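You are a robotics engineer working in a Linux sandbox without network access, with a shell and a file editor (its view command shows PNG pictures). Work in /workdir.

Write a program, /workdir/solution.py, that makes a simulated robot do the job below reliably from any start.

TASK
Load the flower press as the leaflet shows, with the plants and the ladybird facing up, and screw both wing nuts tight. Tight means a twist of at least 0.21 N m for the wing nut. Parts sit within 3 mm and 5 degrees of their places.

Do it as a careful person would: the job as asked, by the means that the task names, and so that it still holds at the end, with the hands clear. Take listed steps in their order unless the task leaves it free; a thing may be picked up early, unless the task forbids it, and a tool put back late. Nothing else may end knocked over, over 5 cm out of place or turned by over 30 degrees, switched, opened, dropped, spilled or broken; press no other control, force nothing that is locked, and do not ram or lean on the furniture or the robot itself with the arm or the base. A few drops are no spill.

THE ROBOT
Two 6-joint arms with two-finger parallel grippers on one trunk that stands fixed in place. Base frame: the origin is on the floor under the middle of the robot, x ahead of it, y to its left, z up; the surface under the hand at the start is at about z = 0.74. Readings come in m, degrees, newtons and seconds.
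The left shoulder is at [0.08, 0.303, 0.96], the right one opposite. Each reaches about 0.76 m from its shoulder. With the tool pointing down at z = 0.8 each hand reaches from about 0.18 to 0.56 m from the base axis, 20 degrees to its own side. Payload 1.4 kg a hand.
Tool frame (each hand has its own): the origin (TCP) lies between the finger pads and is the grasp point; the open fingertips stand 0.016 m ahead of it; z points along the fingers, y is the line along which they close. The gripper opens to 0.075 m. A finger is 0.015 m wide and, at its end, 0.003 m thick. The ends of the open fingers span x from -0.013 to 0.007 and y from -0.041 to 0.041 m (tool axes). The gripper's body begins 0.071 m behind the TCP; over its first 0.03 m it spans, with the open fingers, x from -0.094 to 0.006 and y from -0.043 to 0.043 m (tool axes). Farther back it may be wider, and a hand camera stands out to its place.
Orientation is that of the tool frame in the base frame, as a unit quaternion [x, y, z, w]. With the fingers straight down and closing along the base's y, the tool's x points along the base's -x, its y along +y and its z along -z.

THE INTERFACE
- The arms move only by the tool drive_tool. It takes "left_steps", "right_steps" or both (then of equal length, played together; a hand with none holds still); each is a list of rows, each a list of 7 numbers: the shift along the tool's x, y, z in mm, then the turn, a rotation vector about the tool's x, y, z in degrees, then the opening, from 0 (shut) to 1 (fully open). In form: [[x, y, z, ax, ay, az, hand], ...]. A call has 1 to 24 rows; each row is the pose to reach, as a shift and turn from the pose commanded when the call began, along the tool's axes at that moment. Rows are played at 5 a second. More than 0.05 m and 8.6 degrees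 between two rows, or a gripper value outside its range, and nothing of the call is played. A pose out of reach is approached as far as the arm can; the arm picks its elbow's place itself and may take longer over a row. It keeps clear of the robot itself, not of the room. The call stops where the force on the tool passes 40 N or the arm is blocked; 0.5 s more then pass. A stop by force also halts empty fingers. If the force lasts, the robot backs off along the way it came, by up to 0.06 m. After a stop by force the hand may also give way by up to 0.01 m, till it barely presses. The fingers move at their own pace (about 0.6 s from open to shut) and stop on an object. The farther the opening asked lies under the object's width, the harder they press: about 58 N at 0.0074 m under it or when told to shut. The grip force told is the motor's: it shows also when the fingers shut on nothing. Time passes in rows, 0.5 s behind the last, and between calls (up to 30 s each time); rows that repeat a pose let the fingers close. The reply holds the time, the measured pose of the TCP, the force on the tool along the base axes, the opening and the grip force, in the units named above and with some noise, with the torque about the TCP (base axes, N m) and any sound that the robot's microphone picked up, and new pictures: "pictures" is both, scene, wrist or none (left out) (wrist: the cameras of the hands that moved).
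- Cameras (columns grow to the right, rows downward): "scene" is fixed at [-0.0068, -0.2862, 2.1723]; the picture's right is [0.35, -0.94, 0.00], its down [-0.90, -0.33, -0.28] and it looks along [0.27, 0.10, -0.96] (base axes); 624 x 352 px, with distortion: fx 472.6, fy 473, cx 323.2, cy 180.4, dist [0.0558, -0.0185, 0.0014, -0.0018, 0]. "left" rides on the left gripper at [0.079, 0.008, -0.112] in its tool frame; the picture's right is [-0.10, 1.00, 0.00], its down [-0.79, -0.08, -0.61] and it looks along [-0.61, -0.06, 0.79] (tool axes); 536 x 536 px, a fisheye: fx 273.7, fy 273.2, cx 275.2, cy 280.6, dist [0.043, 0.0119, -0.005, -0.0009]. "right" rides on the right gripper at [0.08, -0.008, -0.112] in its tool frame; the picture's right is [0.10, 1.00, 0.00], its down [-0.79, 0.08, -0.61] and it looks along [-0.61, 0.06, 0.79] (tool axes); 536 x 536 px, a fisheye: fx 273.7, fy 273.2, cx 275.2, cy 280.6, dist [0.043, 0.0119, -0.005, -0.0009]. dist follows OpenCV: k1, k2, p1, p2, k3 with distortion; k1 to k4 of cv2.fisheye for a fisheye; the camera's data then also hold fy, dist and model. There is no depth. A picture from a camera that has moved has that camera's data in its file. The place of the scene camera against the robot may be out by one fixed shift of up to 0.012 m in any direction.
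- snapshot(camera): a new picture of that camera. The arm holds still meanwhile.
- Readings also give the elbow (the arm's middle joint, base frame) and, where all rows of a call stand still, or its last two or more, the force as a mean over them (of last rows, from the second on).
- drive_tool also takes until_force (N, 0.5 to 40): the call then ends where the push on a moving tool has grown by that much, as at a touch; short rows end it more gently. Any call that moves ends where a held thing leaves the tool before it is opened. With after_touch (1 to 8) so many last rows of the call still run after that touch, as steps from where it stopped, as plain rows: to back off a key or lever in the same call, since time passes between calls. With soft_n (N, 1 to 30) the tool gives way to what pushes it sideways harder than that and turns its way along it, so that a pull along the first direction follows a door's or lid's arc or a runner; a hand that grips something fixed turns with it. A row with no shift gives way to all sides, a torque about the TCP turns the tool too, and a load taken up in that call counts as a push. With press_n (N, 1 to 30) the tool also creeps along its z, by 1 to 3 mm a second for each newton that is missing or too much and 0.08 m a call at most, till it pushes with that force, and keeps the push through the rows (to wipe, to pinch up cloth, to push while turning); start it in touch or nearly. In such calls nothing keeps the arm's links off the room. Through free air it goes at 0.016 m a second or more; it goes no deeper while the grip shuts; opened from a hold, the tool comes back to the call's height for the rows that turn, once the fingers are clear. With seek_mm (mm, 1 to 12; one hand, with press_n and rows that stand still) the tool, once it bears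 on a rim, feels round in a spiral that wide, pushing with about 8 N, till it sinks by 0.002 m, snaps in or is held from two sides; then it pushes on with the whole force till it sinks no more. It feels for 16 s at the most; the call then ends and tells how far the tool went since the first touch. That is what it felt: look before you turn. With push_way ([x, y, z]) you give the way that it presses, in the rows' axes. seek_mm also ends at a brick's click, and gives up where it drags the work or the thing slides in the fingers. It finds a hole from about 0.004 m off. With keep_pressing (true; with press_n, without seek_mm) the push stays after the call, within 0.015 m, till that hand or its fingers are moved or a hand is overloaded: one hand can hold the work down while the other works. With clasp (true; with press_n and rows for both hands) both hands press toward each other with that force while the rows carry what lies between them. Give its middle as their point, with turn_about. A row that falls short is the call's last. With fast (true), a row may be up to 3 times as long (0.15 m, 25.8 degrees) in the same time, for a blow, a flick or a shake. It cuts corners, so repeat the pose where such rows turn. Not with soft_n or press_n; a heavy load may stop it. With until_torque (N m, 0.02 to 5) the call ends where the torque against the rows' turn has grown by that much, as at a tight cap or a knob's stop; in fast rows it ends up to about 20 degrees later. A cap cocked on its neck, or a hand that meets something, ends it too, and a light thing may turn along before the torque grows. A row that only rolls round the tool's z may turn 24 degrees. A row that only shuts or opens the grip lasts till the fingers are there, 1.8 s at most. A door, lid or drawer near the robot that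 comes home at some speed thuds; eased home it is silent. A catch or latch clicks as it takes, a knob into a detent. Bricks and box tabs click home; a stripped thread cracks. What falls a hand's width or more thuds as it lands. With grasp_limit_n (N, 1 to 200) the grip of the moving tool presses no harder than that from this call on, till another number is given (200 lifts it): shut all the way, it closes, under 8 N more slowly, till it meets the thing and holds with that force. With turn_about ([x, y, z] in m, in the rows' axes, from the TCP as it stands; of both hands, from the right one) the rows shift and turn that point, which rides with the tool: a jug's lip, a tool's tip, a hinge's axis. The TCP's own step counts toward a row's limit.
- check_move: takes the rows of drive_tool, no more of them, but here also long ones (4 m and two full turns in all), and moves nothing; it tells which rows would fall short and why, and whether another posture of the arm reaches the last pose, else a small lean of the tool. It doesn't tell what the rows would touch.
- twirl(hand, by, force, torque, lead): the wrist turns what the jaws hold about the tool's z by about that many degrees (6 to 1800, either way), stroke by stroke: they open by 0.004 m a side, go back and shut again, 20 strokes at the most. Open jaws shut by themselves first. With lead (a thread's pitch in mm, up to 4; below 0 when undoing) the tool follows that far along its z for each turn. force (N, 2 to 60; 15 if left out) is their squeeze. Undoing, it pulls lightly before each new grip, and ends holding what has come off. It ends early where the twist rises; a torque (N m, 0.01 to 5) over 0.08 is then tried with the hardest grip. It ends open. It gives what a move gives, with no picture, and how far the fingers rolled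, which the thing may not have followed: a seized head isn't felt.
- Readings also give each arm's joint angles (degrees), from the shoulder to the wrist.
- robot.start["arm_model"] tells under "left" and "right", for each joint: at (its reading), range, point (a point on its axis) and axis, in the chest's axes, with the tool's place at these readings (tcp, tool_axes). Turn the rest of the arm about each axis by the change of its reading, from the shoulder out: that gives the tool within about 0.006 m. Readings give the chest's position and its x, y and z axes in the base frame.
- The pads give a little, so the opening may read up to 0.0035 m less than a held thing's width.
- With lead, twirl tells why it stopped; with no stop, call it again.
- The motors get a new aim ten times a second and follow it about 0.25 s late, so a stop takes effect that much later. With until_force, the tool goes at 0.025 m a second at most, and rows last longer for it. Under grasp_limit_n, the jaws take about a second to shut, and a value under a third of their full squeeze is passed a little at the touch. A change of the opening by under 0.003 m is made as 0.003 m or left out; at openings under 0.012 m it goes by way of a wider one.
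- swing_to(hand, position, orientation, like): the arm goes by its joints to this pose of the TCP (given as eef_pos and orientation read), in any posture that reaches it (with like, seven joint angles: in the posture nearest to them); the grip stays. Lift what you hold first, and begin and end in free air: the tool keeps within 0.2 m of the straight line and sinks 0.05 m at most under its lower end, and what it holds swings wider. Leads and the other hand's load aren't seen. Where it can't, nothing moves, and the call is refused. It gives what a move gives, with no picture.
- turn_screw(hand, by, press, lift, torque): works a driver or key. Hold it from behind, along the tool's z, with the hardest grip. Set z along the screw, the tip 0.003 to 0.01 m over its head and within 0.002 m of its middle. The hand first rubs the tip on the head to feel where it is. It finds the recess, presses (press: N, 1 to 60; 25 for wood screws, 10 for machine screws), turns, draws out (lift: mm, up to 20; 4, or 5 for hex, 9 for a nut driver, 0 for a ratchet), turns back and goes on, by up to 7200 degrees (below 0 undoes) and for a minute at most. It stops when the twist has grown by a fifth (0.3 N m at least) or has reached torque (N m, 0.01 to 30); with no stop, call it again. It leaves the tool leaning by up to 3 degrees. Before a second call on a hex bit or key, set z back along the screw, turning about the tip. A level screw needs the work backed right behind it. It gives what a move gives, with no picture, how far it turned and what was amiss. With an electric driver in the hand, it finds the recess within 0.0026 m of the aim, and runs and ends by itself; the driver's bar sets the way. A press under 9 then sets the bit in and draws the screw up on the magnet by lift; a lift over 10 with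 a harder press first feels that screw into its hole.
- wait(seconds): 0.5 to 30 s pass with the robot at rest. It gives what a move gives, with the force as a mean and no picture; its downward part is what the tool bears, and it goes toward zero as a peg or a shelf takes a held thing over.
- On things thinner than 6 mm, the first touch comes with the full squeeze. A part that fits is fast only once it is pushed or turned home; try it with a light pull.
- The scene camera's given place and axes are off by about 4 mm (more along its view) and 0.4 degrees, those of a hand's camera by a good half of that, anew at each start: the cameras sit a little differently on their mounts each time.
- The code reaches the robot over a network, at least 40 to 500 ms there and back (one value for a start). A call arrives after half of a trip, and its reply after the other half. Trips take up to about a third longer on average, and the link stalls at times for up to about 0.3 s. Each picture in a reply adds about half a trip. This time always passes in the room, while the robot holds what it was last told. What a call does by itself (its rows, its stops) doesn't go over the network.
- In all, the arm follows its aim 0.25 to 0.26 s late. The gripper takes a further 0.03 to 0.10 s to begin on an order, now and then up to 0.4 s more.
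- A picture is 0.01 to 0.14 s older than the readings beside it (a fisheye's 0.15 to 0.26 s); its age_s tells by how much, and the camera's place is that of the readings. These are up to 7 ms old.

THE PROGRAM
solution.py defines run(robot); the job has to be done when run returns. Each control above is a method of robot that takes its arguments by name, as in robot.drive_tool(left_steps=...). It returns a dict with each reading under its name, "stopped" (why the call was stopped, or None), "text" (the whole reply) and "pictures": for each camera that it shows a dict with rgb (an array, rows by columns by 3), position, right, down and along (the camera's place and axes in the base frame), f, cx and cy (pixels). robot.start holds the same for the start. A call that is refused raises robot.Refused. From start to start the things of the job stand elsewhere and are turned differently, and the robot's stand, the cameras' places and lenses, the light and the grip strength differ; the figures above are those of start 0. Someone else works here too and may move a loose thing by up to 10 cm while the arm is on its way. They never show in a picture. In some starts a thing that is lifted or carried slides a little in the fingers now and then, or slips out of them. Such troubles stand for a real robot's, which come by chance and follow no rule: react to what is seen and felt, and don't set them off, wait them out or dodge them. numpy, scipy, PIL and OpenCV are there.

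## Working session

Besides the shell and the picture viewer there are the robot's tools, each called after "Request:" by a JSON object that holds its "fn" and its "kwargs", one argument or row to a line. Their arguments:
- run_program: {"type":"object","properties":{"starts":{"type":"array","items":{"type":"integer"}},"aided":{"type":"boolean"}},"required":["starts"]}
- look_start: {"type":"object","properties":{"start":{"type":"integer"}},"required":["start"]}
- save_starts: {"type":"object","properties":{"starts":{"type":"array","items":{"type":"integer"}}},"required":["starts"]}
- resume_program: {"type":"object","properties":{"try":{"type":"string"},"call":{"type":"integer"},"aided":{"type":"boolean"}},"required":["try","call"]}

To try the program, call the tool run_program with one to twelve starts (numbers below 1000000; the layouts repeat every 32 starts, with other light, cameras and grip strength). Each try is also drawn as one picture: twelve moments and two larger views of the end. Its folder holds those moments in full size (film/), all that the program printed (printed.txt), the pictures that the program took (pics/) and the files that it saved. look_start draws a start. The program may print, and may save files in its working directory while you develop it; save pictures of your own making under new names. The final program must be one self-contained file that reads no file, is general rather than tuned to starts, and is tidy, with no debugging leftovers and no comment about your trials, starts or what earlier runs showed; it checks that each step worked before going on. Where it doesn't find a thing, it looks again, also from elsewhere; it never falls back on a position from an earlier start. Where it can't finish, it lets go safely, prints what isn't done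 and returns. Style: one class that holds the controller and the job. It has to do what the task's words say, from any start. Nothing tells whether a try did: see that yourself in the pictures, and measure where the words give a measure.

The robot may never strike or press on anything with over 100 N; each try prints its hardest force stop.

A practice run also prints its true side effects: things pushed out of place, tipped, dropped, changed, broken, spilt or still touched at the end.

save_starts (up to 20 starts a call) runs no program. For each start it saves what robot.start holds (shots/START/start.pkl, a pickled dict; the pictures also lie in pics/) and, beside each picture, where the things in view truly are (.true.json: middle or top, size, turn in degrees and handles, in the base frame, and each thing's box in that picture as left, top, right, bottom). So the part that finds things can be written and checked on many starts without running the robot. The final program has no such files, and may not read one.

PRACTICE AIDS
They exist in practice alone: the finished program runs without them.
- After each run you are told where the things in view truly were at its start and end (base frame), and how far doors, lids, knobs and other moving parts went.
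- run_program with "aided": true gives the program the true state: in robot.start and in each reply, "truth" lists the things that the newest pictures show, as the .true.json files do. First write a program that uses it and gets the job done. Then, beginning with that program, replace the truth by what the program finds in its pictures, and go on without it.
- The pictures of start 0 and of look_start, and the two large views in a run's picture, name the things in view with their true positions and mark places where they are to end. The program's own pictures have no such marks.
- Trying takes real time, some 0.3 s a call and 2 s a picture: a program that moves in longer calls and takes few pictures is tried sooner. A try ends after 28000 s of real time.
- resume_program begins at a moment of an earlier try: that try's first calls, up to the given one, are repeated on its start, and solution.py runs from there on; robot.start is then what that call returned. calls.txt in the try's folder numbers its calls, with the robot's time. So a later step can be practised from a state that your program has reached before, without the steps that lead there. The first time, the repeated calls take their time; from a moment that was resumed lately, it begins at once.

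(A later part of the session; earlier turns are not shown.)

```bash
cd /workdir && cat runs/021_start0/log.txt | cut -c1-150 | grep -v "off \[\|mount \[" | head -130
```

```text
  call 194 t 478.5 tool (537.0 -140.1 867.4 | h18.41 rx-0.03 ry-9.94) w 0.0745 0.1 F [3.2, 0.7, 1.6] -0.05  
  call 195 t 479.8 tool (537.0 -140.1 867.4 | h18.41 rx-0.03 ry-9.94) w 0.0745 0.0 F [2.3, 1.3, 0.8] -0.08  
PIC 47 call 195 base:None nut:True(0.95,78)
  call 196 t 483.9 tool (392.4 -297.5 939.8 | h0.53 rx-0.12 ry-0.35) w 0.0745 0.1 F [3.7, 0.0, 0.3] -0.01  
  call 197 t 485.1 tool (392.4 -297.5 939.8 | h0.53 rx-0.12 ry-0.35) w 0.0745 0.1 F [3.9, 0.8, 0.2] -0.01  
PIC 48 call 197 base:True(1.00,2)
  call 198 t 488.8 tool (421.1 -473.3 914.6 | h-57.90 rx0.08 ry-10.28) w 0.0745 0.0 F [-4.1, 2.6, 0.5] 0.02  
  call 199 t 490.0 tool (421.2 -473.3 914.6 | h-57.90 rx0.09 ry-10.29) w 0.0745 0.0 F [-3.1, 2.3, -0.6] 0.06  
PIC 49 call 199 base:None nut:True(0.89,73)
  call 200 t 494.8 tool (445.6 -302.2 923.4 | h-0.45 rx-0.13 ry-20.20) w 0.0745 0.0 F [4.0, -0.5, 1.8] -0.04  
  call 201 t 496.1 tool (445.6 -302.2 923.4 | h-0.45 rx-0.13 ry-20.20) w 0.0745 0.2 F [5.1, -1.1, 0.3] -0.07  
PIC 50 call 201 base:True(1.00,2) nut:True(0.87,66)
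> pick_nut 201 nut 0 -40
  call 202 t 500.5 tool (580.6 -133.3 779.4 | h-5.20 rx0.31 ry-39.83) w 0.0475 0.0 F [1.4, 0.2, 0.5] 0.04  
  call 203 t 501.8 tool (580.6 -133.3 779.4 | h-5.20 rx0.31 ry-39.83) w 0.0475 0.1 F [0.8, -0.1, 1.6] 0.04  
PIC 51 call 203 base:None
< pick_nut 203 False
  call 204 t 506.1 tool (578.3 -138.5 859.8 | h17.16 rx-0.04 ry-20.57) w 0.0475 0.1 F [-8.6, -3.3, -1.5] -0.08  
  call 205 t 507.4 tool (578.2 -138.5 859.8 | h17.16 rx-0.04 ry-20.55) w 0.0475 0.1 F [-9.3, -2.4, -0.9] -0.02  
PIC 52 call 205 base:None nut:True(0.89,80)
> pick_nut 205 nut 0 -40
  call 206 t 511.8 tool (580.4 -138.8 774.7 | h-3.14 rx0.01 ry-39.59) w 0.0475 0.0 F [0.3, -0.4, 1.1] 0.08  
  call 207 t 513.0 tool (580.4 -138.8 774.7 | h-3.14 rx0.01 ry-39.59) w 0.0475 0.0 F [0.5, -0.4, 0.9] 0.08  
PIC 53 call 207 base:None
< pick_nut 207 False
  call 208 t 517.5 tool (578.0 -137.0 859.8 | h17.30 rx-0.26 ry-20.89) w 0.0475 0.0 F [-7.9, -1.3, -1.1] -0.04  
  call 209 t 518.8 tool (578.0 -137.0 859.8 | h17.30 rx-0.26 ry-20.89) w 0.0475 0.1 F [-7.7, -2.7, 0.1] -0.06  
PIC 54 call 209 base:None nut:True(0.83,79)
> pick_nut 209 nut 0 -40
  call 210 t 523.1 tool (581.1 -137.6 772.9 | h-4.57 rx0.09 ry-39.61) w 0.0475 0.0 F [0.3, -1.0, 1.5] 0.02  
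  call 211 t 524.3 tool (581.1 -137.6 772.9 | h-4.57 rx0.09 ry-39.61) w 0.0475 0.1 F [0.2, -0.3, 1.5] 0.06  
PIC 55 call 211 base:None
< pick_nut 211 False
  call 212 t 528.6 tool (577.9 -138.6 859.3 | h17.25 rx-0.36 ry-20.66) w 0.0475 0.1 F [-8.4, -1.9, -1.1] -0.01  
  call 213 t 529.8 tool (577.9 -138.6 859.3 | h17.25 rx-0.36 ry-20.66) w 0.0475 0.1 F [-8.3, -2.8, -1.5] -0.06  
PIC 56 call 213 base:None nut:True(0.82,80)
> pick_nut 213 nut 0 -40
  call 214 t 534.2 tool (580.9 -139.1 772.0 | h-3.69 rx-0.04 ry-39.28) w 0.0475 0.1 F [-0.2, -0.5, 1.9] 0.07  
  call 215 t 535.5 tool (580.9 -139.1 772.0 | h-3.69 rx-0.04 ry-39.28) w 0.0475 0.0 F [-1.2, -0.3, 1.5] 0.01  
PIC 57 call 215 base:None
< pick_nut 215 False
  call 216 t 539.7 tool (579.2 -138.7 860.6 | h17.06 rx0.06 ry-20.73) w 0.0475 0.0 F [-6.5, -2.6, 0.1] -0.05  
  call 217 t 540.9 tool (579.1 -138.7 860.6 | h17.06 rx0.06 ry-20.72) w 0.0475 0.0 F [-5.8, -1.5, -0.7] -0.06  
PIC 58 call 217 base:None nut:True(0.83,80)
> pick_nut 217 nut 0 -40
  call 218 t 545.3 tool (580.6 -137.8 773.0 | h-2.06 rx0.11 ry-39.62) w 0.0475 0.0 F [0.2, 0.2, 1.2] 0.06  
  call 219 t 546.7 tool (580.6 -137.8 773.0 | h-2.06 rx0.11 ry-39.62) w 0.0475 0.1 F [0.8, -0.5, 1.2] 0.06  
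PIC 59 call 219 base:None
< pick_nut 219 False
  call 220 t 551.2 tool (578.1 -137.3 859.1 | h17.51 rx-0.30 ry-20.41) w 0.0475 0.0 F [-7.3, -1.6, -0.9] -0.05  
  call 221 t 552.5 tool (578.1 -137.3 859.1 | h17.51 rx-0.30 ry-20.41) w 0.0475 0.0 F [-6.3, -1.7, -1.0] -0.04  
PIC 60 call 221 base:None nut:True(0.92,81)
> pick_nut 221 nut 0 -40
  call 222 t 556.9 tool (582.1 -138.5 773.2 | h-4.06 rx-0.03 ry-39.53) w 0.0475 0.1 F [-0.1, -1.0, 1.3] 0.05  
  call 223 t 558.2 tool (582.1 -138.5 773.2 | h-4.06 rx-0.03 ry-39.53) w 0.0475 0.0 F [0.6, -0.1, 0.4] 0.02  
PIC 61 call 223 base:None
< pick_nut 223 False
  call 224 t 562.5 tool (578.0 -138.7 860.2 | h17.16 rx0.11 ry-20.52) w 0.0475 0.2 F [-9.3, -2.2, -0.7] -0.01  
  call 225 t 563.8 tool (577.8 -138.8 860.0 | h17.10 rx0.13 ry-20.45) w 0.0475 0.0 F [-8.1, -3.0, -1.5] -0.05  
PIC 62 call 225 base:None nut:True(0.83,80)
> pick_nut 225 nut 0 -40
  call 226 t 568.2 tool (581.7 -138.0 774.6 | h-2.73 rx0.16 ry-39.52) w 0.0475 0.1 F [0.2, -0.4, 1.7] 0.04  
  call 227 t 569.4 tool (581.7 -138.0 774.6 | h-2.73 rx0.16 ry-39.52) w 0.0475 0.0 F [-0.4, 0.0, 1.9] 0.08  
PIC 63 call 227 base:None
< pick_nut 227 False
  call 228 t 573.9 tool (577.3 -137.8 859.0 | h17.12 rx0.09 ry-20.26) w 0.0475 0.1 F [-9.1, -1.4, -0.6] -0.02  
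  call 229 t 575.1 tool (577.2 -137.8 859.0 | h17.12 rx0.09 ry-20.24) w 0.0475 0.0 F [-8.8, -2.3, -0.6] -0.05  
PIC 64 call 229 base:None nut:True(0.86,81)
> pick_nut 229 nut 0 -40
  call 230 t 579.5 tool (582.2 -138.1 773.7 | h-4.34 rx0.10 ry-39.59) w 0.0475 0.0 F [0.3, 0.3, 1.2] 0.08  
  call 231 t 580.8 tool (582.2 -138.1 773.7 | h-4.34 rx0.10 ry-39.59) w 0.0475 0.1 F [0.5, 0.1, 1.5] 0.07  
PIC 65 call 231 base:None
< pick_nut 231 False
  call 232 t 585.2 tool (578.5 -139.0 859.6 | h17.10 rx-0.19 ry-20.55) w 0.0475 0.0 F [-7.9, -1.5, -0.9] -0.06  
  call 233 t 586.4 tool (578.5 -139.0 859.6 | h17.10 rx-0.19 ry-20.55) w 0.0475 0.0 F [-8.0, -1.8, -0.5] -0.08  
PIC 66 call 233 base:None nut:True(0.93,80)
> pick_nut 233 nut 0 -40
  call 234 t 590.9 tool (580.7 -137.8 773.9 | h-3.90 rx0.22 ry-39.69) w 0.0475 0.0 F [0.5, -0.2, 0.9] 0.06  
  call 235 t 592.1 tool (580.7 -137.8 773.9 | h-3.90 rx0.22 ry-39.69) w 0.0475 0.1 F [0.4, -0.3, 1.2] 0.04  
PIC 67 call 235 base:None
< pick_nut 235 False
  call 236 t 596.6 tool (579.8 -138.9 859.7 | h16.76 rx-0.16 ry-20.60) w 0.0475 0.0 F [-6.7, -1.6, -0.7] -0.04  
  call 237 t 597.9 tool (579.8 -138.9 859.7 | h16.76 rx-0.16 ry-20.60) w 0.0475 0.0 F [-5.9, -1.2, -0.6] -0.06  
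PIC 68 call 237 base:None nut:True(0.90,81)
> pick_nut 237 nut 0 -40
  call 238 t 602.2 tool (582.4 -137.1 775.6 | h-1.98 rx0.08 ry-39.59) w 0.0475 0.1 F [-0.3, -0.5, 1.7] 0.09  
  call 239 t 603.5 tool (582.4 -137.1 775.6 | h-1.98 rx0.08 ry-39.59) w 0.0475 0.0 F [0.8, 0.5, 1.8] 0.08  
PIC 69 call 239 base:None
< pick_nut 239 False
  call 240 t 607.9 tool (577.9 -138.3 858.9 | h17.07 rx-0.08 ry-20.38) w 0.0475 0.1 F [-7.8, -1.4, -0.9] -0.07  
  call 241 t 609.2 tool (577.9 -138.3 858.9 | h17.07 rx-0.08 ry-20.38) w 0.0475 0.1 F [-6.6, -2.5, -0.5] -0.03  
PIC 70 call 241 base:None nut:True(0.81,82)
> pick_nut 241 nut 0 -40
  call 242 t 613.6 tool (583.7 -137.9 774.7 | h-5.33 rx0.18 ry-39.82) w 0.0475 0.1 F [1.1, 0.0, 0.7] 0.07  
  call 243 t 614.9 tool (583.7 -137.9 774.7 | h-5.33 rx0.18 ry-39.82) w 0.0475 0.1 F [0.5, -1.3, 0.9] 0.06  
PIC 71 call 243 base:None
< pick_nut 243 False
  call 244 t 619.2 tool (578.7 -139.9 859.0 | h17.01 rx-0.22 ry-20.33) w 0.0475 0.1 F [-5.5, -1.8, -1.3] -0.05  
  call 245 t 620.5 tool (578.7 -139.9 859.0 | h17.06 rx-0.19 ry-20.33) w 0.0475 0.1 F [-5.3, -2.4, -1.0] -0.07  
PIC 72 call 245 base:None nut:True(0.85,81)
> pick_nut 245 nut 0 -40
  call 246 t 624.8 tool (583.5 -138.9 775.1 | h-3.97 rx0.00 ry-39.74) w 0.0475 0.0 F [0.7, -0.6, 1.3] 0.05  
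  call 247 t 626.1 tool (583.6 -138.9 775.2 | h-3.98 rx0.02 ry-39.78) w 0.0475 0.0 F [0.7, -0.5, 1.7] 0.06  
PIC 73 call 247 base:None
< pick_nut 247 False
  call 248 t 630.4 tool (577.2 -138.4 858.6 | h17.11 rx-0.43 ry-20.17) w 0.0475 0.0 F [-8.4, -1.9, -1.9] -0.05  
  call 249 t 631.6 tool (577.2 -138.4 858.6 | h17.11 rx-0.43 ry-20.17) w 0.0475 0.0 F [-8.8, -1.8, -1.5] -0.07  
PIC 74 call 249 base:None nut:True(0.94,81)
> pick_nut 249 nut 0 -40
  call 250 t 636.1 tool (582.0 -138.6 776.3 | h-2.13 rx0.21 ry-39.76) w 0.0475 0.1 F [-0.3, 0.3, 1.1] 0.05  
  call 251 t 637.4 tool (582.1 -138.6 776.3 | h-2.13 rx0.20 ry-39.78) w 0.0475 0.1 F [-1.3, -0.9, 2.1] 0.03  
PIC 75 call 251 base:None
< pick_nut 251 False
  call 252 t 641.6 tool (578.9 -138.8 859.2 | h17.27 rx-0.11 ry-20.65) w 0.0475 0.0 F [-6.2, -1.3, -0.4] -0.04  
  call 253 t 642.9 tool (578.9 -138.8 859.2 | h17.27 rx-0.11 ry-20.65) w 0.0475 0.0 F [-6.8, -1.0, -0.7] -0.06  
PIC 76 call 253 base:None nut:True(0.86,80)
> pick_nut 253 nut 0 -40
  call 254 t 647.3 tool (580.9 -139.2 774.0 | h-2.30 rx0.07 ry-39.67) w 0.0475 0.0 F [-0.2, -0.6, 0.5] 0.08  
  call 255 t 648.6 tool (580.9 -139.2 774.0 | h-2.30 rx0.07 ry-39.67) w 0.0475 0.1 F [-0.5, -0.5, 2.1] 0.02  
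PIC 77 call 255 base:None
< pick_nut 255 False
  call 256 t 652.9 tool (576.7 -138.8 857.5 | h17.02 rx0.10 ry-20.15) w 0.0475 0.1 F [-8.8, -1.8, -1.0] -0.03  
  call 257 t 654.1 tool (576.6 -138.8 857.5 | h17.02 rx0.10 ry-20.14) w 0.0475 0.0 F [-9.6, -2.5, -0.7] -0.03  
PIC 78 call 257 base:None nut:True(0.86,80)
> pick_nut 257 nut 0 -40
  call 258 t 658.6 tool (582.3 -138.3 772.7 | h-2.53 rx-0.02 ry-39.70) w 0.0475 0.1 F [0.5, -0.7, 1.2] 0.04  
  call 259 t 659.8 tool (582.3 -138.3 772.7 | h-2.53 rx-0.02 ry-39.70) w 0.0475 0.0 F [0.7, -0.4, 1.5] 0.04  
PIC 79 call 259 base:None
< pick_nut 259 False
  call 260 t 664.3 tool (577.3 -138.7 857.3 | h17.26 rx-0.00 ry-20.12) w 0.0475 0.0 F [-6.9, -1.7, -0.9] 0.0  
```

```bash
cd /workdir; wc -l src/*.py; cat src/a_geometry.py; cat dev/build.py
```

```text
  188 src/a_geometry.py
  405 src/b_vision.py
  416 src/c_control.py
   37 src/d_survey.py
  257 src/e_sheets.py
  174 src/f_nuts.py
 1477 total
"""Loads the flower press with the right hand and screws its two wing nuts tight.

The hand's camera finds every part. Its pictures also calibrate the arm, whose readings are
several degrees off, and every step is checked in a new picture before the next one begins.
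Lengths are in metres, angles in degrees, poses are 4 x 4 matrices in the base frame.
"""
import itertools
from types import SimpleNamespace

import cv2
import numpy as np
from scipy.spatial.transform import Rotation

# The parts. A slab's frame lies in the middle of its underside, with x through both holes.
TABLE = 0.74
LENGTH, WIDTH = 0.165, 0.054
HOLE_X, HOLE_RADIUS = 0.068, 0.00375
BOLT_RADIUS, BOLT_TOP = 0.003, 0.045
REST_HEIGHT = 0.012
THICKNESS = {"base": 0.012, "daisy": 0.003, "fern": 0.003, "card": 0.004, "ladybird": 0.009}
LEAFLET = ("daisy", "card", "fern", "card", "ladybird")
NAMES = {"base": "press", "daisy": "daisy blotter", "fern": "fern blotter", "card": "corrugated card",
         "ladybird": "ladybird board"}
# Points of the table to look at: x, y, distance, turn of the hand, lean of the hand.
SURVEY = ((0.40, -0.30, 0.32, 0, 0), (0.44, -0.50, 0.30, -30, 10), (0.52, -0.30, 0.32, 0, 20),
          (0.46, -0.08, 0.30, 30, 10), (0.36, -0.28, 0.30, 70, 0), (0.36, -0.32, 0.30, -70, 0))
# Colours as (log R/G, log B/G) against the grey table.
COLOUR = {"base": (0.29, -0.354), "daisy": (-0.18, 0.14), "fern": (0.285, 0.04),
          "card": (0.215, -0.245), "ladybird": (0.158, -0.295)}
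COLOUR_SPREAD = 0.17
# A wing nut's frame lies under its hub, with x along the wings. WING is one wing's outline in x and z.
HUB_RADIUS, HUB_HEIGHT, WING_SPAN, WING_GRIP = 0.0069, 0.0085, 0.033, 0.0133
WING = np.array([(6.2, 0.8), (9.7, 2.3), (16.4, 10.9), (16.1, 15.7), (14.6, 17.9), (11.4, 18), (9, 16.9), (5.2, 8.6)]) / 1000
NUT_PARTS = [np.array([(HUB_RADIUS * np.cos(a), HUB_RADIUS * np.sin(a), z)
                       for a in np.arange(16) * np.pi / 8 for z in (0, HUB_HEIGHT)]),
             *(np.array([(side * x, y, z) for x, z in WING for y in (-0.0011, 0.0011)]) for side in (-1, 1))]
NUT_POINTS, NUT_MIDDLE = np.concatenate(NUT_PARTS), np.array([0, 0, 0.009])

# The right arm.
ARM_FOOT = np.array([0.06, -0.3, 0.96])
WRIST_TO_TCP = np.array([0.044, 0.0, 0.1663])
JOINT_LOW = np.array([-148.0, -88.0, 20.0, -88.0, 2.0, -118.0])
JOINT_HIGH = np.array([173.0, 118.0, 175.0, 88.0, 178.0, 118.0])
FLANGE = np.array([[0.0, 0, 1], [0, 1, 0], [-1, 0, 0]])
DOWN = np.diag([-1.0, 1, -1])
FULL_OPENING = 0.075
FINGERTIP = 0.016
SHEET_OPENING, SHEET_SQUEEZE = 0.067, 15
NUT_OPENING, NUT_SQUEEZE = 0.048, 40


# ---------------------------------------------------------------- poses and kinematics

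def rot(axis, angle):
    c, s = np.cos(np.radians(angle)), np.sin(np.radians(angle))
    if axis == "x":
        return np.array([[1, 0, 0], [0, c, -s], [0, s, c]])
    if axis == "y":
        return np.array([[c, 0, s], [0, 1, 0], [-s, 0, c]])
    return np.array([[c, -s, 0], [s, c, 0], [0, 0, 1]])


def pose(rotation=None, position=(0, 0, 0)):
    T = np.eye(4)
    if rotation is not None:
        T[:3, :3] = rotation
    T[:3, 3] = position
    return T


def shift(x=0.0, y=0.0, z=0.0):
    return pose(None, (x, y, z))


def inverse(T):
    return pose(T[:3, :3].T, -T[:3, :3].T @ T[:3, 3])


def transform(T, points):
    return np.asarray(points) @ T[:3, :3].T + T[:3, 3]


def twist(x):
    """The pose for a rotation vector in radians followed by a shift."""
    return pose(cv2.Rodrigues(np.array(x[:3], float))[0], x[3:])


def untwist(T):
    return np.r_[Rotation.from_matrix(T[:3, :3]).as_rotvec(), T[:3, 3]]


def heading(T):
    return np.degrees(np.arctan2(T[1, 0], T[0, 0]))


def tilt(T):
    return np.degrees(np.arccos(np.clip(T[2, 2], -1, 1)))


def wrap(angle, period=360.0):
    return (angle + period / 2) % period - period / 2


def arm_points(q):
    """Shoulder, elbow, forearm end and wrist centre, and the tool's pose, at joint angles q."""
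    plane = rot("z", q[0])
    forearm = q[1] + q[2] - 90
    shoulder = ARM_FOOT + plane @ [0.02, 0, 0]
    elbow = shoulder + plane @ rot("y", q[1]) @ [0, 0, 0.264]
    end = elbow + plane @ rot("y", forearm) @ [0.245, 0, 0.06]
    last = plane @ rot("y", forearm + q[3])
    wrist = end + 0.074 * last[:, 0]
    R = last @ rot("z", 90 - q[4]) @ rot("x", q[5]) @ FLANGE
    return (shoulder, elbow, end, wrist), pose(R, wrist + R @ WRIST_TO_TCP)


def forward(q):
    return arm_points(q)[1]


def backward(T):
    """The joint angles of a tool pose, or None where it is too far away."""
    w = T[:3, 3] - T[:3, :3] @ WRIST_TO_TCP - ARM_FOOT
    q1 = np.degrees(np.arctan2(w[1], w[0]))
    M = rot("z", -q1) @ T[:3, :3] @ FLANGE.T
    pitch = np.degrees(np.arctan2(-M[2, 0], M[0, 0]))
    lean = np.degrees(np.arcsin(np.clip(M[1, 0], -1, 1)))
    N = rot("z", -lean) @ rot("y", -pitch) @ M
    r = np.hypot(w[0], w[1]) - 0.02 - 0.074 * np.cos(np.radians(pitch))
    z = w[2] + 0.074 * np.sin(np.radians(pitch))
    upper, lower = 0.264, np.hypot(0.245, 0.06)
    cosine = (r * r + z * z - upper ** 2 - lower ** 2) / (2 * upper * lower)
    if abs(cosine) > 1:
        return None
    bend = np.arccos(cosine)
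    q2 = np.degrees(np.arctan2(r, z) - np.arctan2(lower * np.sin(bend), upper + lower * cosine))
    q3 = np.degrees(bend + np.arctan2(0.06, 0.245))
    q6 = np.degrees(np.arctan2(N[2, 1], N[1, 1]))
    return np.array([q1, q2, q3, pitch - (q2 + q3 - 90), 90 - lean, q6])


def joint_margin(q):
    return -99.0 if q is None else min((q - JOINT_LOW).min(), (JOINT_HIGH - q).min())


def gravity_torques(q):
    """Roughly what the arm's weight puts on each joint, in N m."""
    (shoulder, elbow, end, wrist), T = arm_points(q)
    side = rot("z", q[0])[:, 1]
    lean_axis = np.cross(side, wrist - end) / 0.074
    masses = ((1.0, (shoulder + elbow) / 2), (1.0, (elbow + end) / 2),
              (0.45, 0.3 * end + 0.7 * wrist), (1.0, wrist + 0.048 * T[:3, 2]))
    torques = np.zeros(6)
    for j, (point, axis) in enumerate(((shoulder, side), (elbow, side), (end, side), (wrist, lean_axis))):
        lever = sum(mass * (centre - point) for mass, centre in masses[j:])
        torques[j + 1] = 9.81 * (lever[0] * axis[1] - lever[1] * axis[0])
    return torques


def jacobian(function, x, step, columns=None):
    """A function's value and its numerical derivative."""
    value = function(x)
    J = np.zeros((len(value), len(x)))
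    for k in range(len(x)) if columns is None else columns:
        moved = x.copy()
        moved[k] += step
        J[:, k] = (function(moved) - value) / step
    return value, J


def read_tool(reply):
    return pose(Rotation.from_quat(reply["right_orientation"]).as_matrix(), reply["right_eef_pos"])


def read_joints(reply):
    """The joint angles that agree best with all the rounded readings of a reply."""
    told, tool = np.delete(reply["right_joint angles"], 2), read_tool(reply)

    def misfit(q):
        points, T = arm_points(q)
        error = untwist(inverse(tool) @ T)
        return np.r_[(q - told) / 0.04, error[:3] / 7e-4, error[3:] / 7e-5,
                     (points[1] - reply["right_elbow"]) / 2e-4]

    error, J = jacobian(misfit, told, 1e-3)
    return told - np.linalg.lstsq(J, error, rcond=None)[0]


import glob,sys
src=''.join(open(f).read() for f in sorted(glob.glob('/workdir/src/[a-z]_*.py')))
open('/workdir/dev/press.py','w').write(src)
if 'final' in sys.argv: open('/workdir/solution.py','w').write(src)
```

```bash
cd /workdir; cat src/b_vision.py
```

```text
# ---------------------------------------------------------------- pictures

def project(view, points):
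    """The pixels of points given in the fisheye camera's frame."""
    radius = np.hypot(points[..., 0], points[..., 1])
    angle = np.arctan2(radius, points[..., 2])
    a2, k = angle * angle, view.dist
    scale = angle * (1 + a2 * (k[0] + a2 * (k[1] + a2 * (k[2] + a2 * k[3])))) / np.maximum(radius, 1e-12)
    return points[..., :2] * scale[..., None] * view.focal + view.centre


def sample(image, pixels, mode=cv2.INTER_LINEAR, border=0):
    pixels = np.asarray(pixels, np.float32)
    grid = pixels.reshape(-1, pixels.shape[-2], 2)
    values = cv2.remap(image, grid[..., 0], grid[..., 1], mode,
                       borderMode=cv2.BORDER_CONSTANT, borderValue=border)
    return values.reshape(pixels.shape[:-1] + image.shape[2:])


def is_hidden(view, pixels):
    return sample(view.hidden, pixels, cv2.INTER_NEAREST, 1) > 0


def hide(view, corners, margin):
    """Marks the pixels of a convex body, given by its corners in the camera's frame, as hidden."""
    share = np.linspace(0, 1, 9)[:, None, None, None]
    points = corners[None, :, None] * share + corners[None, None, :] * (1 - share)
    outline = cv2.convexHull(np.round(project(view, points.reshape(-1, 3))).astype(np.int32))
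    cv2.fillConvexPoly(view.hidden, outline, 1)
    cv2.polylines(view.hidden, [outline], True, 1, 2 * margin + 1)


def make_view(picture, mount, opening):
    """A picture with its colours and with the pixels that the hand itself covers."""
    rgb = np.asarray(picture["rgb"], np.float32)
    smooth = np.log(cv2.GaussianBlur(rgb, (0, 0), 1.0) + 6)
    view = SimpleNamespace(
        focal=np.array([picture["f"], picture["fy"]]), centre=np.array([picture["cx"], picture["cy"]]),
        dist=np.array(picture["dist"]), image=cv2.GaussianBlur(rgb, (0, 0), 0.6),
        colour=np.ascontiguousarray(smooth[..., ::2] - smooth[..., 1:2]))
    rows, columns = np.mgrid[:rgb.shape[0], :rgb.shape[1]]
    across, down = (columns - view.centre[0]) / view.focal[0], (rows - view.centre[1]) / view.focal[1]
    view.hidden = ((np.hypot(across, down) > 1.067) | ((down > 0.32) & (abs(across) < 0.62))).astype(np.uint8)
    finger = np.array([(0.001, 0, 0.016), (-0.008, 0, 0.016), (0.001, 0.004, 0.016), (0.006, 0, -0.005),
                       (-0.085, 0, -0.066), (0.006, 0, -0.066), (0.006, 0.028, -0.066),
                       (0.006, 0.022, -0.045), (0.006, 0.008, -0.01)]) + [0, opening / 2, 0]
    for side in (-1, 1):
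        hide(view, transform(inverse(mount), finger * [1, side, 1]), 5)
    return view


def plan_view(view, height, centre, size, pitch):
    """The picture laid out on a level plane: grid points, their pixels, and which are seen."""
    xs, ys = (c + np.arange(-s / 2, s / 2, pitch) for c, s in zip(centre, size))
    points = np.dstack([*np.meshgrid(xs, ys), np.full((len(ys), len(xs)), height)])
    pixels = project(view, transform(inverse(view.camera), points))
    rays = points - view.camera[:3, 3]
    steep = np.hypot(rays[..., 0], rays[..., 1]) < -2.2 * rays[..., 2]
    return points, pixels, steep & ~is_hidden(view, pixels)


def table_grey(view, fallback):
    """The table's colour in this picture: the commonest colour that is nearly grey."""
    _, pixels, seen = plan_view(view, TABLE, (0.5, -0.3), (0.5, 0.7), 0.005)
    colours = sample(view.colour, pixels)[seen]
    grey = np.array(fallback, float)
    for reach in (0.16, 0.1, 0.06):
        near = np.linalg.norm(colours - grey, axis=1) < reach
        if near.sum() < 100:
            break
        grey = np.median(colours[near], axis=0)
    return grey


def slab_candidates(view, target):
    """Rough poses of slab-sized rectangles of a target colour, or of any colour, each with its colour."""
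    pitch = 0.003
    points, pixels, seen = plan_view(view, TABLE + 0.014, (0.48, -0.29), (0.72, 0.96), pitch)
    colours = sample(view.colour, pixels) - view.grey
    coloured = np.linalg.norm(colours, axis=2) > 0.12
    if target is not None:
        coloured &= np.linalg.norm(colours - target, axis=2) < 0.11
    coloured = coloured.astype(np.float32)
    coloured = cv2.morphologyEx(coloured, cv2.MORPH_CLOSE, np.ones((3, 3), np.uint8))
    signed = ((2 * coloured - 1) * seen).astype(np.float32)
    xs, ys = np.meshgrid(*[np.arange(-35, 36) * pitch] * 2)
    angles = np.arange(-180, 0, 5)
    scores = []
    for angle in angles:
        c, s = np.cos(np.radians(angle)), np.sin(np.radians(angle))
        outside = np.maximum(abs(c * xs + s * ys) - LENGTH / 2, abs(c * ys - s * xs) - WIDTH / 2)
        inner, rim = outside < -0.003, (outside > 0.005) & (outside < 0.016)
        kernel = (inner / inner.sum() - rim / rim.sum()) / 2
        scores.append(cv2.filter2D(signed, -1, kernel.astype(np.float32), borderType=cv2.BORDER_CONSTANT))
    best, which = np.max(scores, axis=0), np.argmax(scores, axis=0)
    found = []
    while best.max() > 0.4 and len(found) < 8:
        at = np.unravel_index(best.argmax(), best.shape)
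        T = pose(rot("z", angles[which[at]]), (*points[at][:2], TABLE))
        local = abs(transform(inverse(T), points))
        inner = (local[..., 0] < LENGTH / 2 - 0.008) & (local[..., 1] < WIDTH / 2 - 0.005) & seen
        best[(local[..., 0] < 0.1) & (local[..., 1] < 0.03)] = 0
        if inner.sum() > 100:
            found.append((T, main_colour(colours[inner])))
    return found


def main_colour(colours):
    centre = np.median(colours, axis=0)
    for _ in range(2):
        distance = np.linalg.norm(colours - centre, axis=1)
        centre = np.median(colours[distance <= np.median(distance)], axis=0)
    return centre


def straight_edge(a, b, outward, count, sigma):
    a, b = np.array(a, float), np.array(b, float)
    share = (np.arange(count)[:, None] + 0.5) / count
    along = (b - a) / np.linalg.norm(b - a)
    return np.c_[a + share * (b - a), np.tile([*along, *outward, sigma], (count, 1))]


def round_edge(centre, radius, angles, sigma):
    c, s, zero = np.cos(angles), np.sin(angles), 0 * angles
    return np.c_[centre + radius * np.c_[c, s, zero], -s, c, zero, c, s, zero, zero + sigma]


def slab_outline(eye, bottom, top, fine, focal):
    """Edge points of a slab as seen from eye: rows of point, tangent, outward normal, pixel sigma."""
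    corners = np.array([[1, -1], [1, 1], [-1, 1], [-1, -1]]) * [LENGTH / 2, WIDTH / 2]
    edges = []
    for a, b in zip(corners, np.roll(corners, -1, axis=0)):
        length = np.linalg.norm(b - a)
        along = (b - a) / length
        outward = np.array([along[1], -along[0], 0])
        facing = (eye[:2] - a) @ outward[:2]
        side_pixels = (focal * facing * (top - bottom) / np.hypot(facing, eye[2] - top)
                       / np.linalg.norm(eye - [*(a + b) / 2, top]))
        if facing <= 0:
            levels = [(top, 0.3)]
        elif not fine:
            levels = [(max(bottom, 0), 0.5)]
        elif bottom < 0 and side_pixels < 3.5:
            levels = [(top, 0.3 + side_pixels)]
        elif bottom < 0:
            levels = [(top, 1.5)]
        elif side_pixels < 3.5:
            levels = [((bottom + top) / 2, 0.3 + side_pixels)]
        else:
            levels = [(bottom, 0.6), (top, 0.45)]
        for z, sigma in levels:
            edges.append(straight_edge([*(a + 0.002 * along), z], [*(b - 0.002 * along), z],
                                       outward, int(length / 0.004), sigma))
    return edges


def hole_outlines(top):
    return [round_edge((x, 0, top), HOLE_RADIUS, np.arange(14) * np.pi / 7, 0.25) for x in (-HOLE_X, HOLE_X)]


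def bolt_outline(eye, x, bottom):
    toward = eye[:2] - [x, 0]
    bearing, distance = np.arctan2(toward[1], toward[0]), np.linalg.norm(toward)
    top = BOLT_TOP - 0.0008
    count = int(min(8, distance * (top - bottom) / (eye[2] - bottom) / 0.0015))
    if count < 1 or distance < 2 * BOLT_RADIUS:
        return [round_edge((x, 0, top), BOLT_RADIUS, np.arange(12) * np.pi / 6, 0.3)]
    edges = [round_edge((x, 0, top), BOLT_RADIUS, bearing + np.pi + np.linspace(-1.3, 1.3, 7), 0.3)]
    for side in (-1, 1):
        angle = bearing + side * np.arccos(BOLT_RADIUS / distance)
        outward = np.array([np.cos(angle), np.sin(angle), 0])
        foot = [x, 0, 0] + BOLT_RADIUS * outward
        edges.append(straight_edge(foot + [0, 0, bottom + 0.002], foot + [0, 0, top], outward, count, 0.3))
    return edges


def find_edges(view, T, edges, reach, likeness):
    """Looks across each model edge for the nearest strong edge: its pixel, normal and weight."""
    points = transform(T, edges[:, :3])
    pixels = project(view, points)
    along = project(view, transform(T, edges[:, :3] + 1e-4 * edges[:, 3:6])) - pixels
    along /= np.linalg.norm(along, axis=1, keepdims=True) + 1e-12
    normal = along[:, ::-1] * [-1, 1]
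    outward = project(view, transform(T, edges[:, :3] + 1e-4 * edges[:, 6:9])) - pixels
    normal *= np.where((outward * normal).sum(1) < 0, -1, 1)[:, None]
    step = 0.25 if likeness is None else 0.5
    offsets = np.arange(-reach, reach + 0.01, step)
    probes = pixels[:, None] + offsets[None, :, None] * normal[:, None]
    if likeness is None:
        change = sum(side * sample(view.image, probes + (0.6 * side * normal + k * along)[:, None], cv2.INTER_CUBIC)
                     for side in (-1, 1) for k in (-0.5, 0.5)) / 2
        light = change.mean(2, keepdims=True)
        strength = np.linalg.norm(0.5 * light + 2 * (change - light), axis=2)
    else:
        strength = 20 * sum(-np.sign(k) * sample(likeness, probes + (k * normal)[:, None])
                            for k in (-2.5, -1, 1, 2.5))
    hidden = is_hidden(view, probes)
    peak = np.zeros(strength.shape, bool)
    peak[:, 1:-1] = (strength[:, 1:-1] >= strength[:, :-2]) & (strength[:, 1:-1] > strength[:, 2:])
    merit = np.where(peak & ~hidden, strength, 0) * np.exp(-0.5 * (offsets / (0.8 * reach)) ** 2)
    rows, k = np.arange(len(edges)), np.clip(merit.argmax(1), 1, len(offsets) - 2)
    before, at, after = strength[rows, k - 1], strength[rows, k], strength[rows, k + 1]
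    offset = offsets[k] + step * np.clip((before - after) / np.minimum(2 * (before - 2 * at + after), -1e-6), -0.5, 0.5)
    seen = ~hidden[:, len(offsets) // 2] & (points[:, 2] > 0)
    weight = np.where(seen & (merit[rows, k] > 0), at * at / (at * at + 36), 0)
    return pixels + offset[:, None] * normal, normal, weight, seen


def fit_edges(view, prior, doubt, model, likeness, reaches):
    """Fits a body's pose in the camera's frame to its edges, first by colour, then finely.

    doubt is the covariance of the prior pose, model gives the edges as seen from an eye.
    """
    T, trust = prior.copy(), np.linalg.inv(doubt)
    for reach, fine in [(reach, False) for reach in reaches] + [(2.5, True), (2, True), (1.5, True)]:
        edges = np.concatenate(model(inverse(T)[:3, 3], fine))
        found, normal, weight, seen = find_edges(view, T, edges, reach, None if fine else likeness)
        sigma = edges[:, 9] if fine else np.ones(len(edges))
        for scale in (3, 3, 1.5, 1.5, 1.5):
            points = transform(T, edges[:, :3])
            pixels = project(view, points)
            slope = np.stack([((project(view, points + 1e-5 * axis) - pixels) * normal).sum(1) / 1e-5
                              for axis in T[:3, :3].T], axis=1)
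            J = np.c_[np.cross(edges[:, :3], slope), slope]
            error = ((found - pixels) * normal).sum(1)
            width = scale * (sigma if fine else max(0.7, reach / 5))
            weighted = J.T * (weight / (1 + (error / width) ** 2) / (2 * sigma) ** 2)
            information = weighted @ J
            T = T @ twist(np.linalg.solve(information + trust, weighted @ error - trust @ untwist(inverse(prior) @ T)))
    good = (weight > 0.3) & (abs(error) < np.maximum(0.7, sigma))
    return SimpleNamespace(pose=T, information=information, edges=edges, good=good, seen=seen,
                           score=good.sum() / max(seen.sum(), 1))


def face_colour(view, T, height):
    """The main colour of a slab's top and the share that a pattern covers, or None where too little shows."""
    xs, ys = np.meshgrid(np.linspace(-0.075, 0.075, 31), np.linspace(-0.022, 0.022, 9))
    points = transform(T, np.dstack([xs, ys, np.full(xs.shape, height)]))
    pixels = project(view, points)
    seen = ~is_hidden(view, pixels) & (points[..., 2] > 0)
    if seen.sum() < 40:
        return None
    colours = sample(view.colour, pixels)[seen] - view.grey
    colour = main_colour(colours)
    return colour, (abs(colours[:, 0] - colour[0]) > 0.25).mean()


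def colour_likeness(view, colour):
    distance = ((view.colour - view.grey - colour) ** 2).sum(2) / (0.45 ** 2 * (colour @ colour))
    return np.exp(-0.5 * distance).astype(np.float32)


def mark_brass(view):
    """Adds to a view how much each pixel looks like brass, whether dull or washed out by glare."""
    red, blue = np.moveaxis(view.colour - view.grey, 2, 0)
    hue = red / np.maximum(-blue, 0.1)
    dull = np.clip((-blue - 0.28) / 0.27, 0, 1) * np.clip((0.27 - abs(hue - 0.32)) / 0.12, 0, 1)
    r, g, b = np.moveaxis(view.image, 2, 0)
    glare = np.clip((r - 225) / 15, 0, 1) * np.clip((g - b - 8) / 12, 0, 1) * np.clip((0.5 * (g - b) - (r - g)) / 6, 0, 1)
    view.brass = np.maximum(dull, glare).astype(np.float32)
    view.brass_border, view.shown_border = np.pad(view.brass, 200), np.pad(1 - view.hidden, 200)


def nut_outline(eye, fine=True):
    """Edge points of a wing nut's silhouette as seen from eye."""
    sight = (NUT_MIDDLE - eye) / np.linalg.norm(NUT_MIDDLE - eye)
    across = np.linalg.svd(sight[None])[2][1:]

    def flatten(points):
        return (1000 * (points - eye) @ across.T / ((points - eye) @ sight)[:, None]).astype(np.float32)

    hulls = [part[cv2.convexHull(flatten(part), returnPoints=False)[:, 0]] for part in NUT_PARTS]
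    edges = []
    for hull in hulls:
        sides = np.roll(hull, -1, axis=0) - hull
        lengths = np.linalg.norm(np.cross(sides, sight), axis=1) + 1e-9
        marks = np.arange(0.0005, lengths.sum(), 0.001)
        k = np.searchsorted(np.cumsum(lengths), marks)
        points = hull[k] + sides[k] * (1 - (np.cumsum(lengths)[k] - marks) / lengths[k])[:, None]
        along = sides[k] / np.linalg.norm(sides[k], axis=1, keepdims=True)
        outward = np.cross(along, sight)
        outward *= np.sign(((points - hull.mean(0)) * outward).sum(1))[:, None]
        others = [flatten(other) for other in hulls if other is not hull]
        free = [all(cv2.pointPolygonTest(other, tuple(map(float, u)), True) < -2 for other in others)
                for u in flatten(points)]
        edges.append(np.c_[points, along, outward, np.full(len(k), 0.45)][free])
    return edges


def nut_rests():
    """The ways in which a wing nut can lie on a table, as poses about its middle."""
    rests = []
    for tipped, roll, turns in ((0, 0, 180), (90, -18, 360), (90, 0, 360), (90, 18, 360), (121, 0, 360), (180, 0, 180)):
        for angle in range(0, turns, 12):
            R = rot("z", angle) @ rot("x", tipped) @ rot("z", roll)
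            rests.append(pose(R, [*-(R @ NUT_MIDDLE)[:2], -(NUT_POINTS @ R[2]).min()]))
    return rests


NUT_RESTS = nut_rests()


def nut_match(view, T, slide=False):
    """How well a nut at T, in the camera's frame, covers the brass round it, and by how many pixels it is off."""
    parts = [project(view, transform(T, part)) for part in NUT_PARTS]
    corner = np.round(parts[0].mean(0)).astype(int) - 64
    size = np.ptp(np.concatenate(parts), axis=0).max()

    def draw(offset):
        mask = np.zeros((128, 128), np.uint8)
        for part in parts:
            cv2.fillConvexPoly(mask, cv2.convexHull(np.round((part + offset - corner) * 16).astype(np.int32)), 1, shift=4)
        return mask

    window = np.s_[corner[1] + 200:corner[1] + 328, corner[0] + 200:corner[0] + 328]
    brass, shown = view.brass_border[window], view.shown_border[window]
    if brass.shape != (128, 128):
        return 0.0, np.zeros(2)
    mask, offset = draw(0) * shown, np.zeros(2)
    near = brass * cv2.dilate(mask, np.ones((int(size / 5) * 2 + 1,) * 2, np.uint8)) * shown
    if slide and mask.any() and near.any():
        centres = [np.array([m["m10"], m["m01"]]) / m["m00"] for m in map(cv2.moments, (near, mask))]
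        offset = centres[0] - centres[1]
        mask = draw(offset) * shown
    both = (near * mask).sum()
    return both / max(near.sum() + mask.sum() - both, 1), offset


def ray(view, pixel):
    """The direction of a pixel in the camera's frame."""
    flat = (pixel - view.centre) / view.focal
    angles = np.linspace(0, 1.4, 50)
    radii = angles * np.polyval([*view.dist[::-1], 1], angles ** 2)
    angle = np.interp(np.linalg.norm(flat), radii, angles)
    return np.array([*flat * np.sin(angle) / max(np.linalg.norm(flat), 1e-9), np.cos(angle)])


def fit_nut(view, T, doubt, reaches=(4, 3)):
    """Fits a nut near the pose T in the camera's frame; doubt is about the nut's middle."""
    lever = np.eye(6)
    lever[3, 1], lever[4, 0] = -NUT_MIDDLE[2], NUT_MIDDLE[2]
    fit = fit_edges(view, T, lever @ doubt @ lever.T, nut_outline, view.brass, reaches)
    fit.match = nut_match(view, fit.pose)[0]
    return fit


def brass_spots(view, level):
    """Where nut-sized patches of brass would lie if they lay on a level plane."""
    mask = cv2.morphologyEx((view.brass > 0.4).astype(np.uint8), cv2.MORPH_CLOSE, np.ones((5, 5), np.uint8))
    _, _, stats, centres = cv2.connectedComponentsWithStats(mask * (1 - view.hidden))
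    eye, spots = view.camera[:3, 3], []
    for stat, centre in zip(stats[1:], centres[1:]):
        way = view.camera[:3, :3] @ ray(view, centre)
        distance = (level + 0.008 - eye[2]) / min(way[2], -0.01)
        scale = distance / view.focal[0]
        if (way[2] < -0.45 and distance < 0.42 and 6e-5 < stat[4] * scale ** 2 < 6e-4
                and 0.013 < stat[2:4].max() * scale < 0.05):
            spots.append(eye + distance * way)
    return spots


def lying_nut(view, spot):
    """Fits a nut whose middle is near a spot, trying every way in which it can lie."""
    to_camera, guesses = inverse(view.camera), []
    scale = np.linalg.norm(spot - view.camera[:3, 3]) / view.focal[0]
    slope = jacobian(lambda xy: project(view, transform(to_camera, [*xy, spot[2]])), spot[:2].copy(), scale)[1]
    for rest in NUT_RESTS:
        T = shift(*spot - [0, 0, 0.008]) @ rest
        score, offset = nut_match(view, to_camera @ T, slide=True)
        guesses.append((score, shift(*np.linalg.solve(slope, offset)) @ T))
    fits = []
    for _, T in sorted(guesses, key=lambda guess: -guess[0])[:5]:
        axes = np.kron(np.eye(2), T[:3, :3].T)
        doubt = axes @ pose_doubt([2, 2, 12], [0.003, 0.003, 0.001]) @ axes.T
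        doubt[2, 2] += np.radians(8) ** 2
        fits.append(fit_nut(view, to_camera @ T, doubt, (3,)))
    return max(fits, key=lambda fit: fit.match + 0.5 * fit.score)


def pose_doubt(turn, move):
    return np.diag(np.r_[np.radians(turn) * np.ones(3), move * np.ones(3)] ** 2)


def hand_points(opening):
    """Points on the hand's surface in the tool's frame."""
    share = np.linspace(0, 1, 9)[:, None] ** 2
    lines = []
    for side in (-1, 1):
        for inner, outer in ((0, 0), (0.004, 0.026)):
            a, b = side * (opening / 2 + inner), side * (opening / 2 + outer)
            lines += [((0.001, a, FINGERTIP), (0.008, b, -0.066)), ((-0.008, a, FINGERTIP), (-0.088, b, -0.066))]
    for x, y, z in ((-0.094, 0.05, -0.071), (0.008, 0.05, -0.071), (-0.094, 0.05, -0.11), (0.05, 0.03, -0.085),
                    (0.075, 0.025, -0.09), (0.1, 0.025, -0.11), (0.105, 0.025, -0.135)):
        lines += [((x, 0, z), (x, -y, z)), ((x, 0, z), (x, y, z))]
    return np.concatenate([np.array(a) + share * np.subtract(b, a) for a, b in lines])


def box_distance(box, points):
    """The distance of points from a box that stands on the table, given as pose, half sizes and top."""
    T, half_length, half_width, top = box
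    local = transform(inverse(T), points)
    gaps = np.c_[abs(local[:, 0]) - half_length, abs(local[:, 1]) - half_width, points[:, 2] - top]
    return np.linalg.norm(np.maximum(gaps, 0), axis=1) + np.minimum(gaps.max(1), 0)
```

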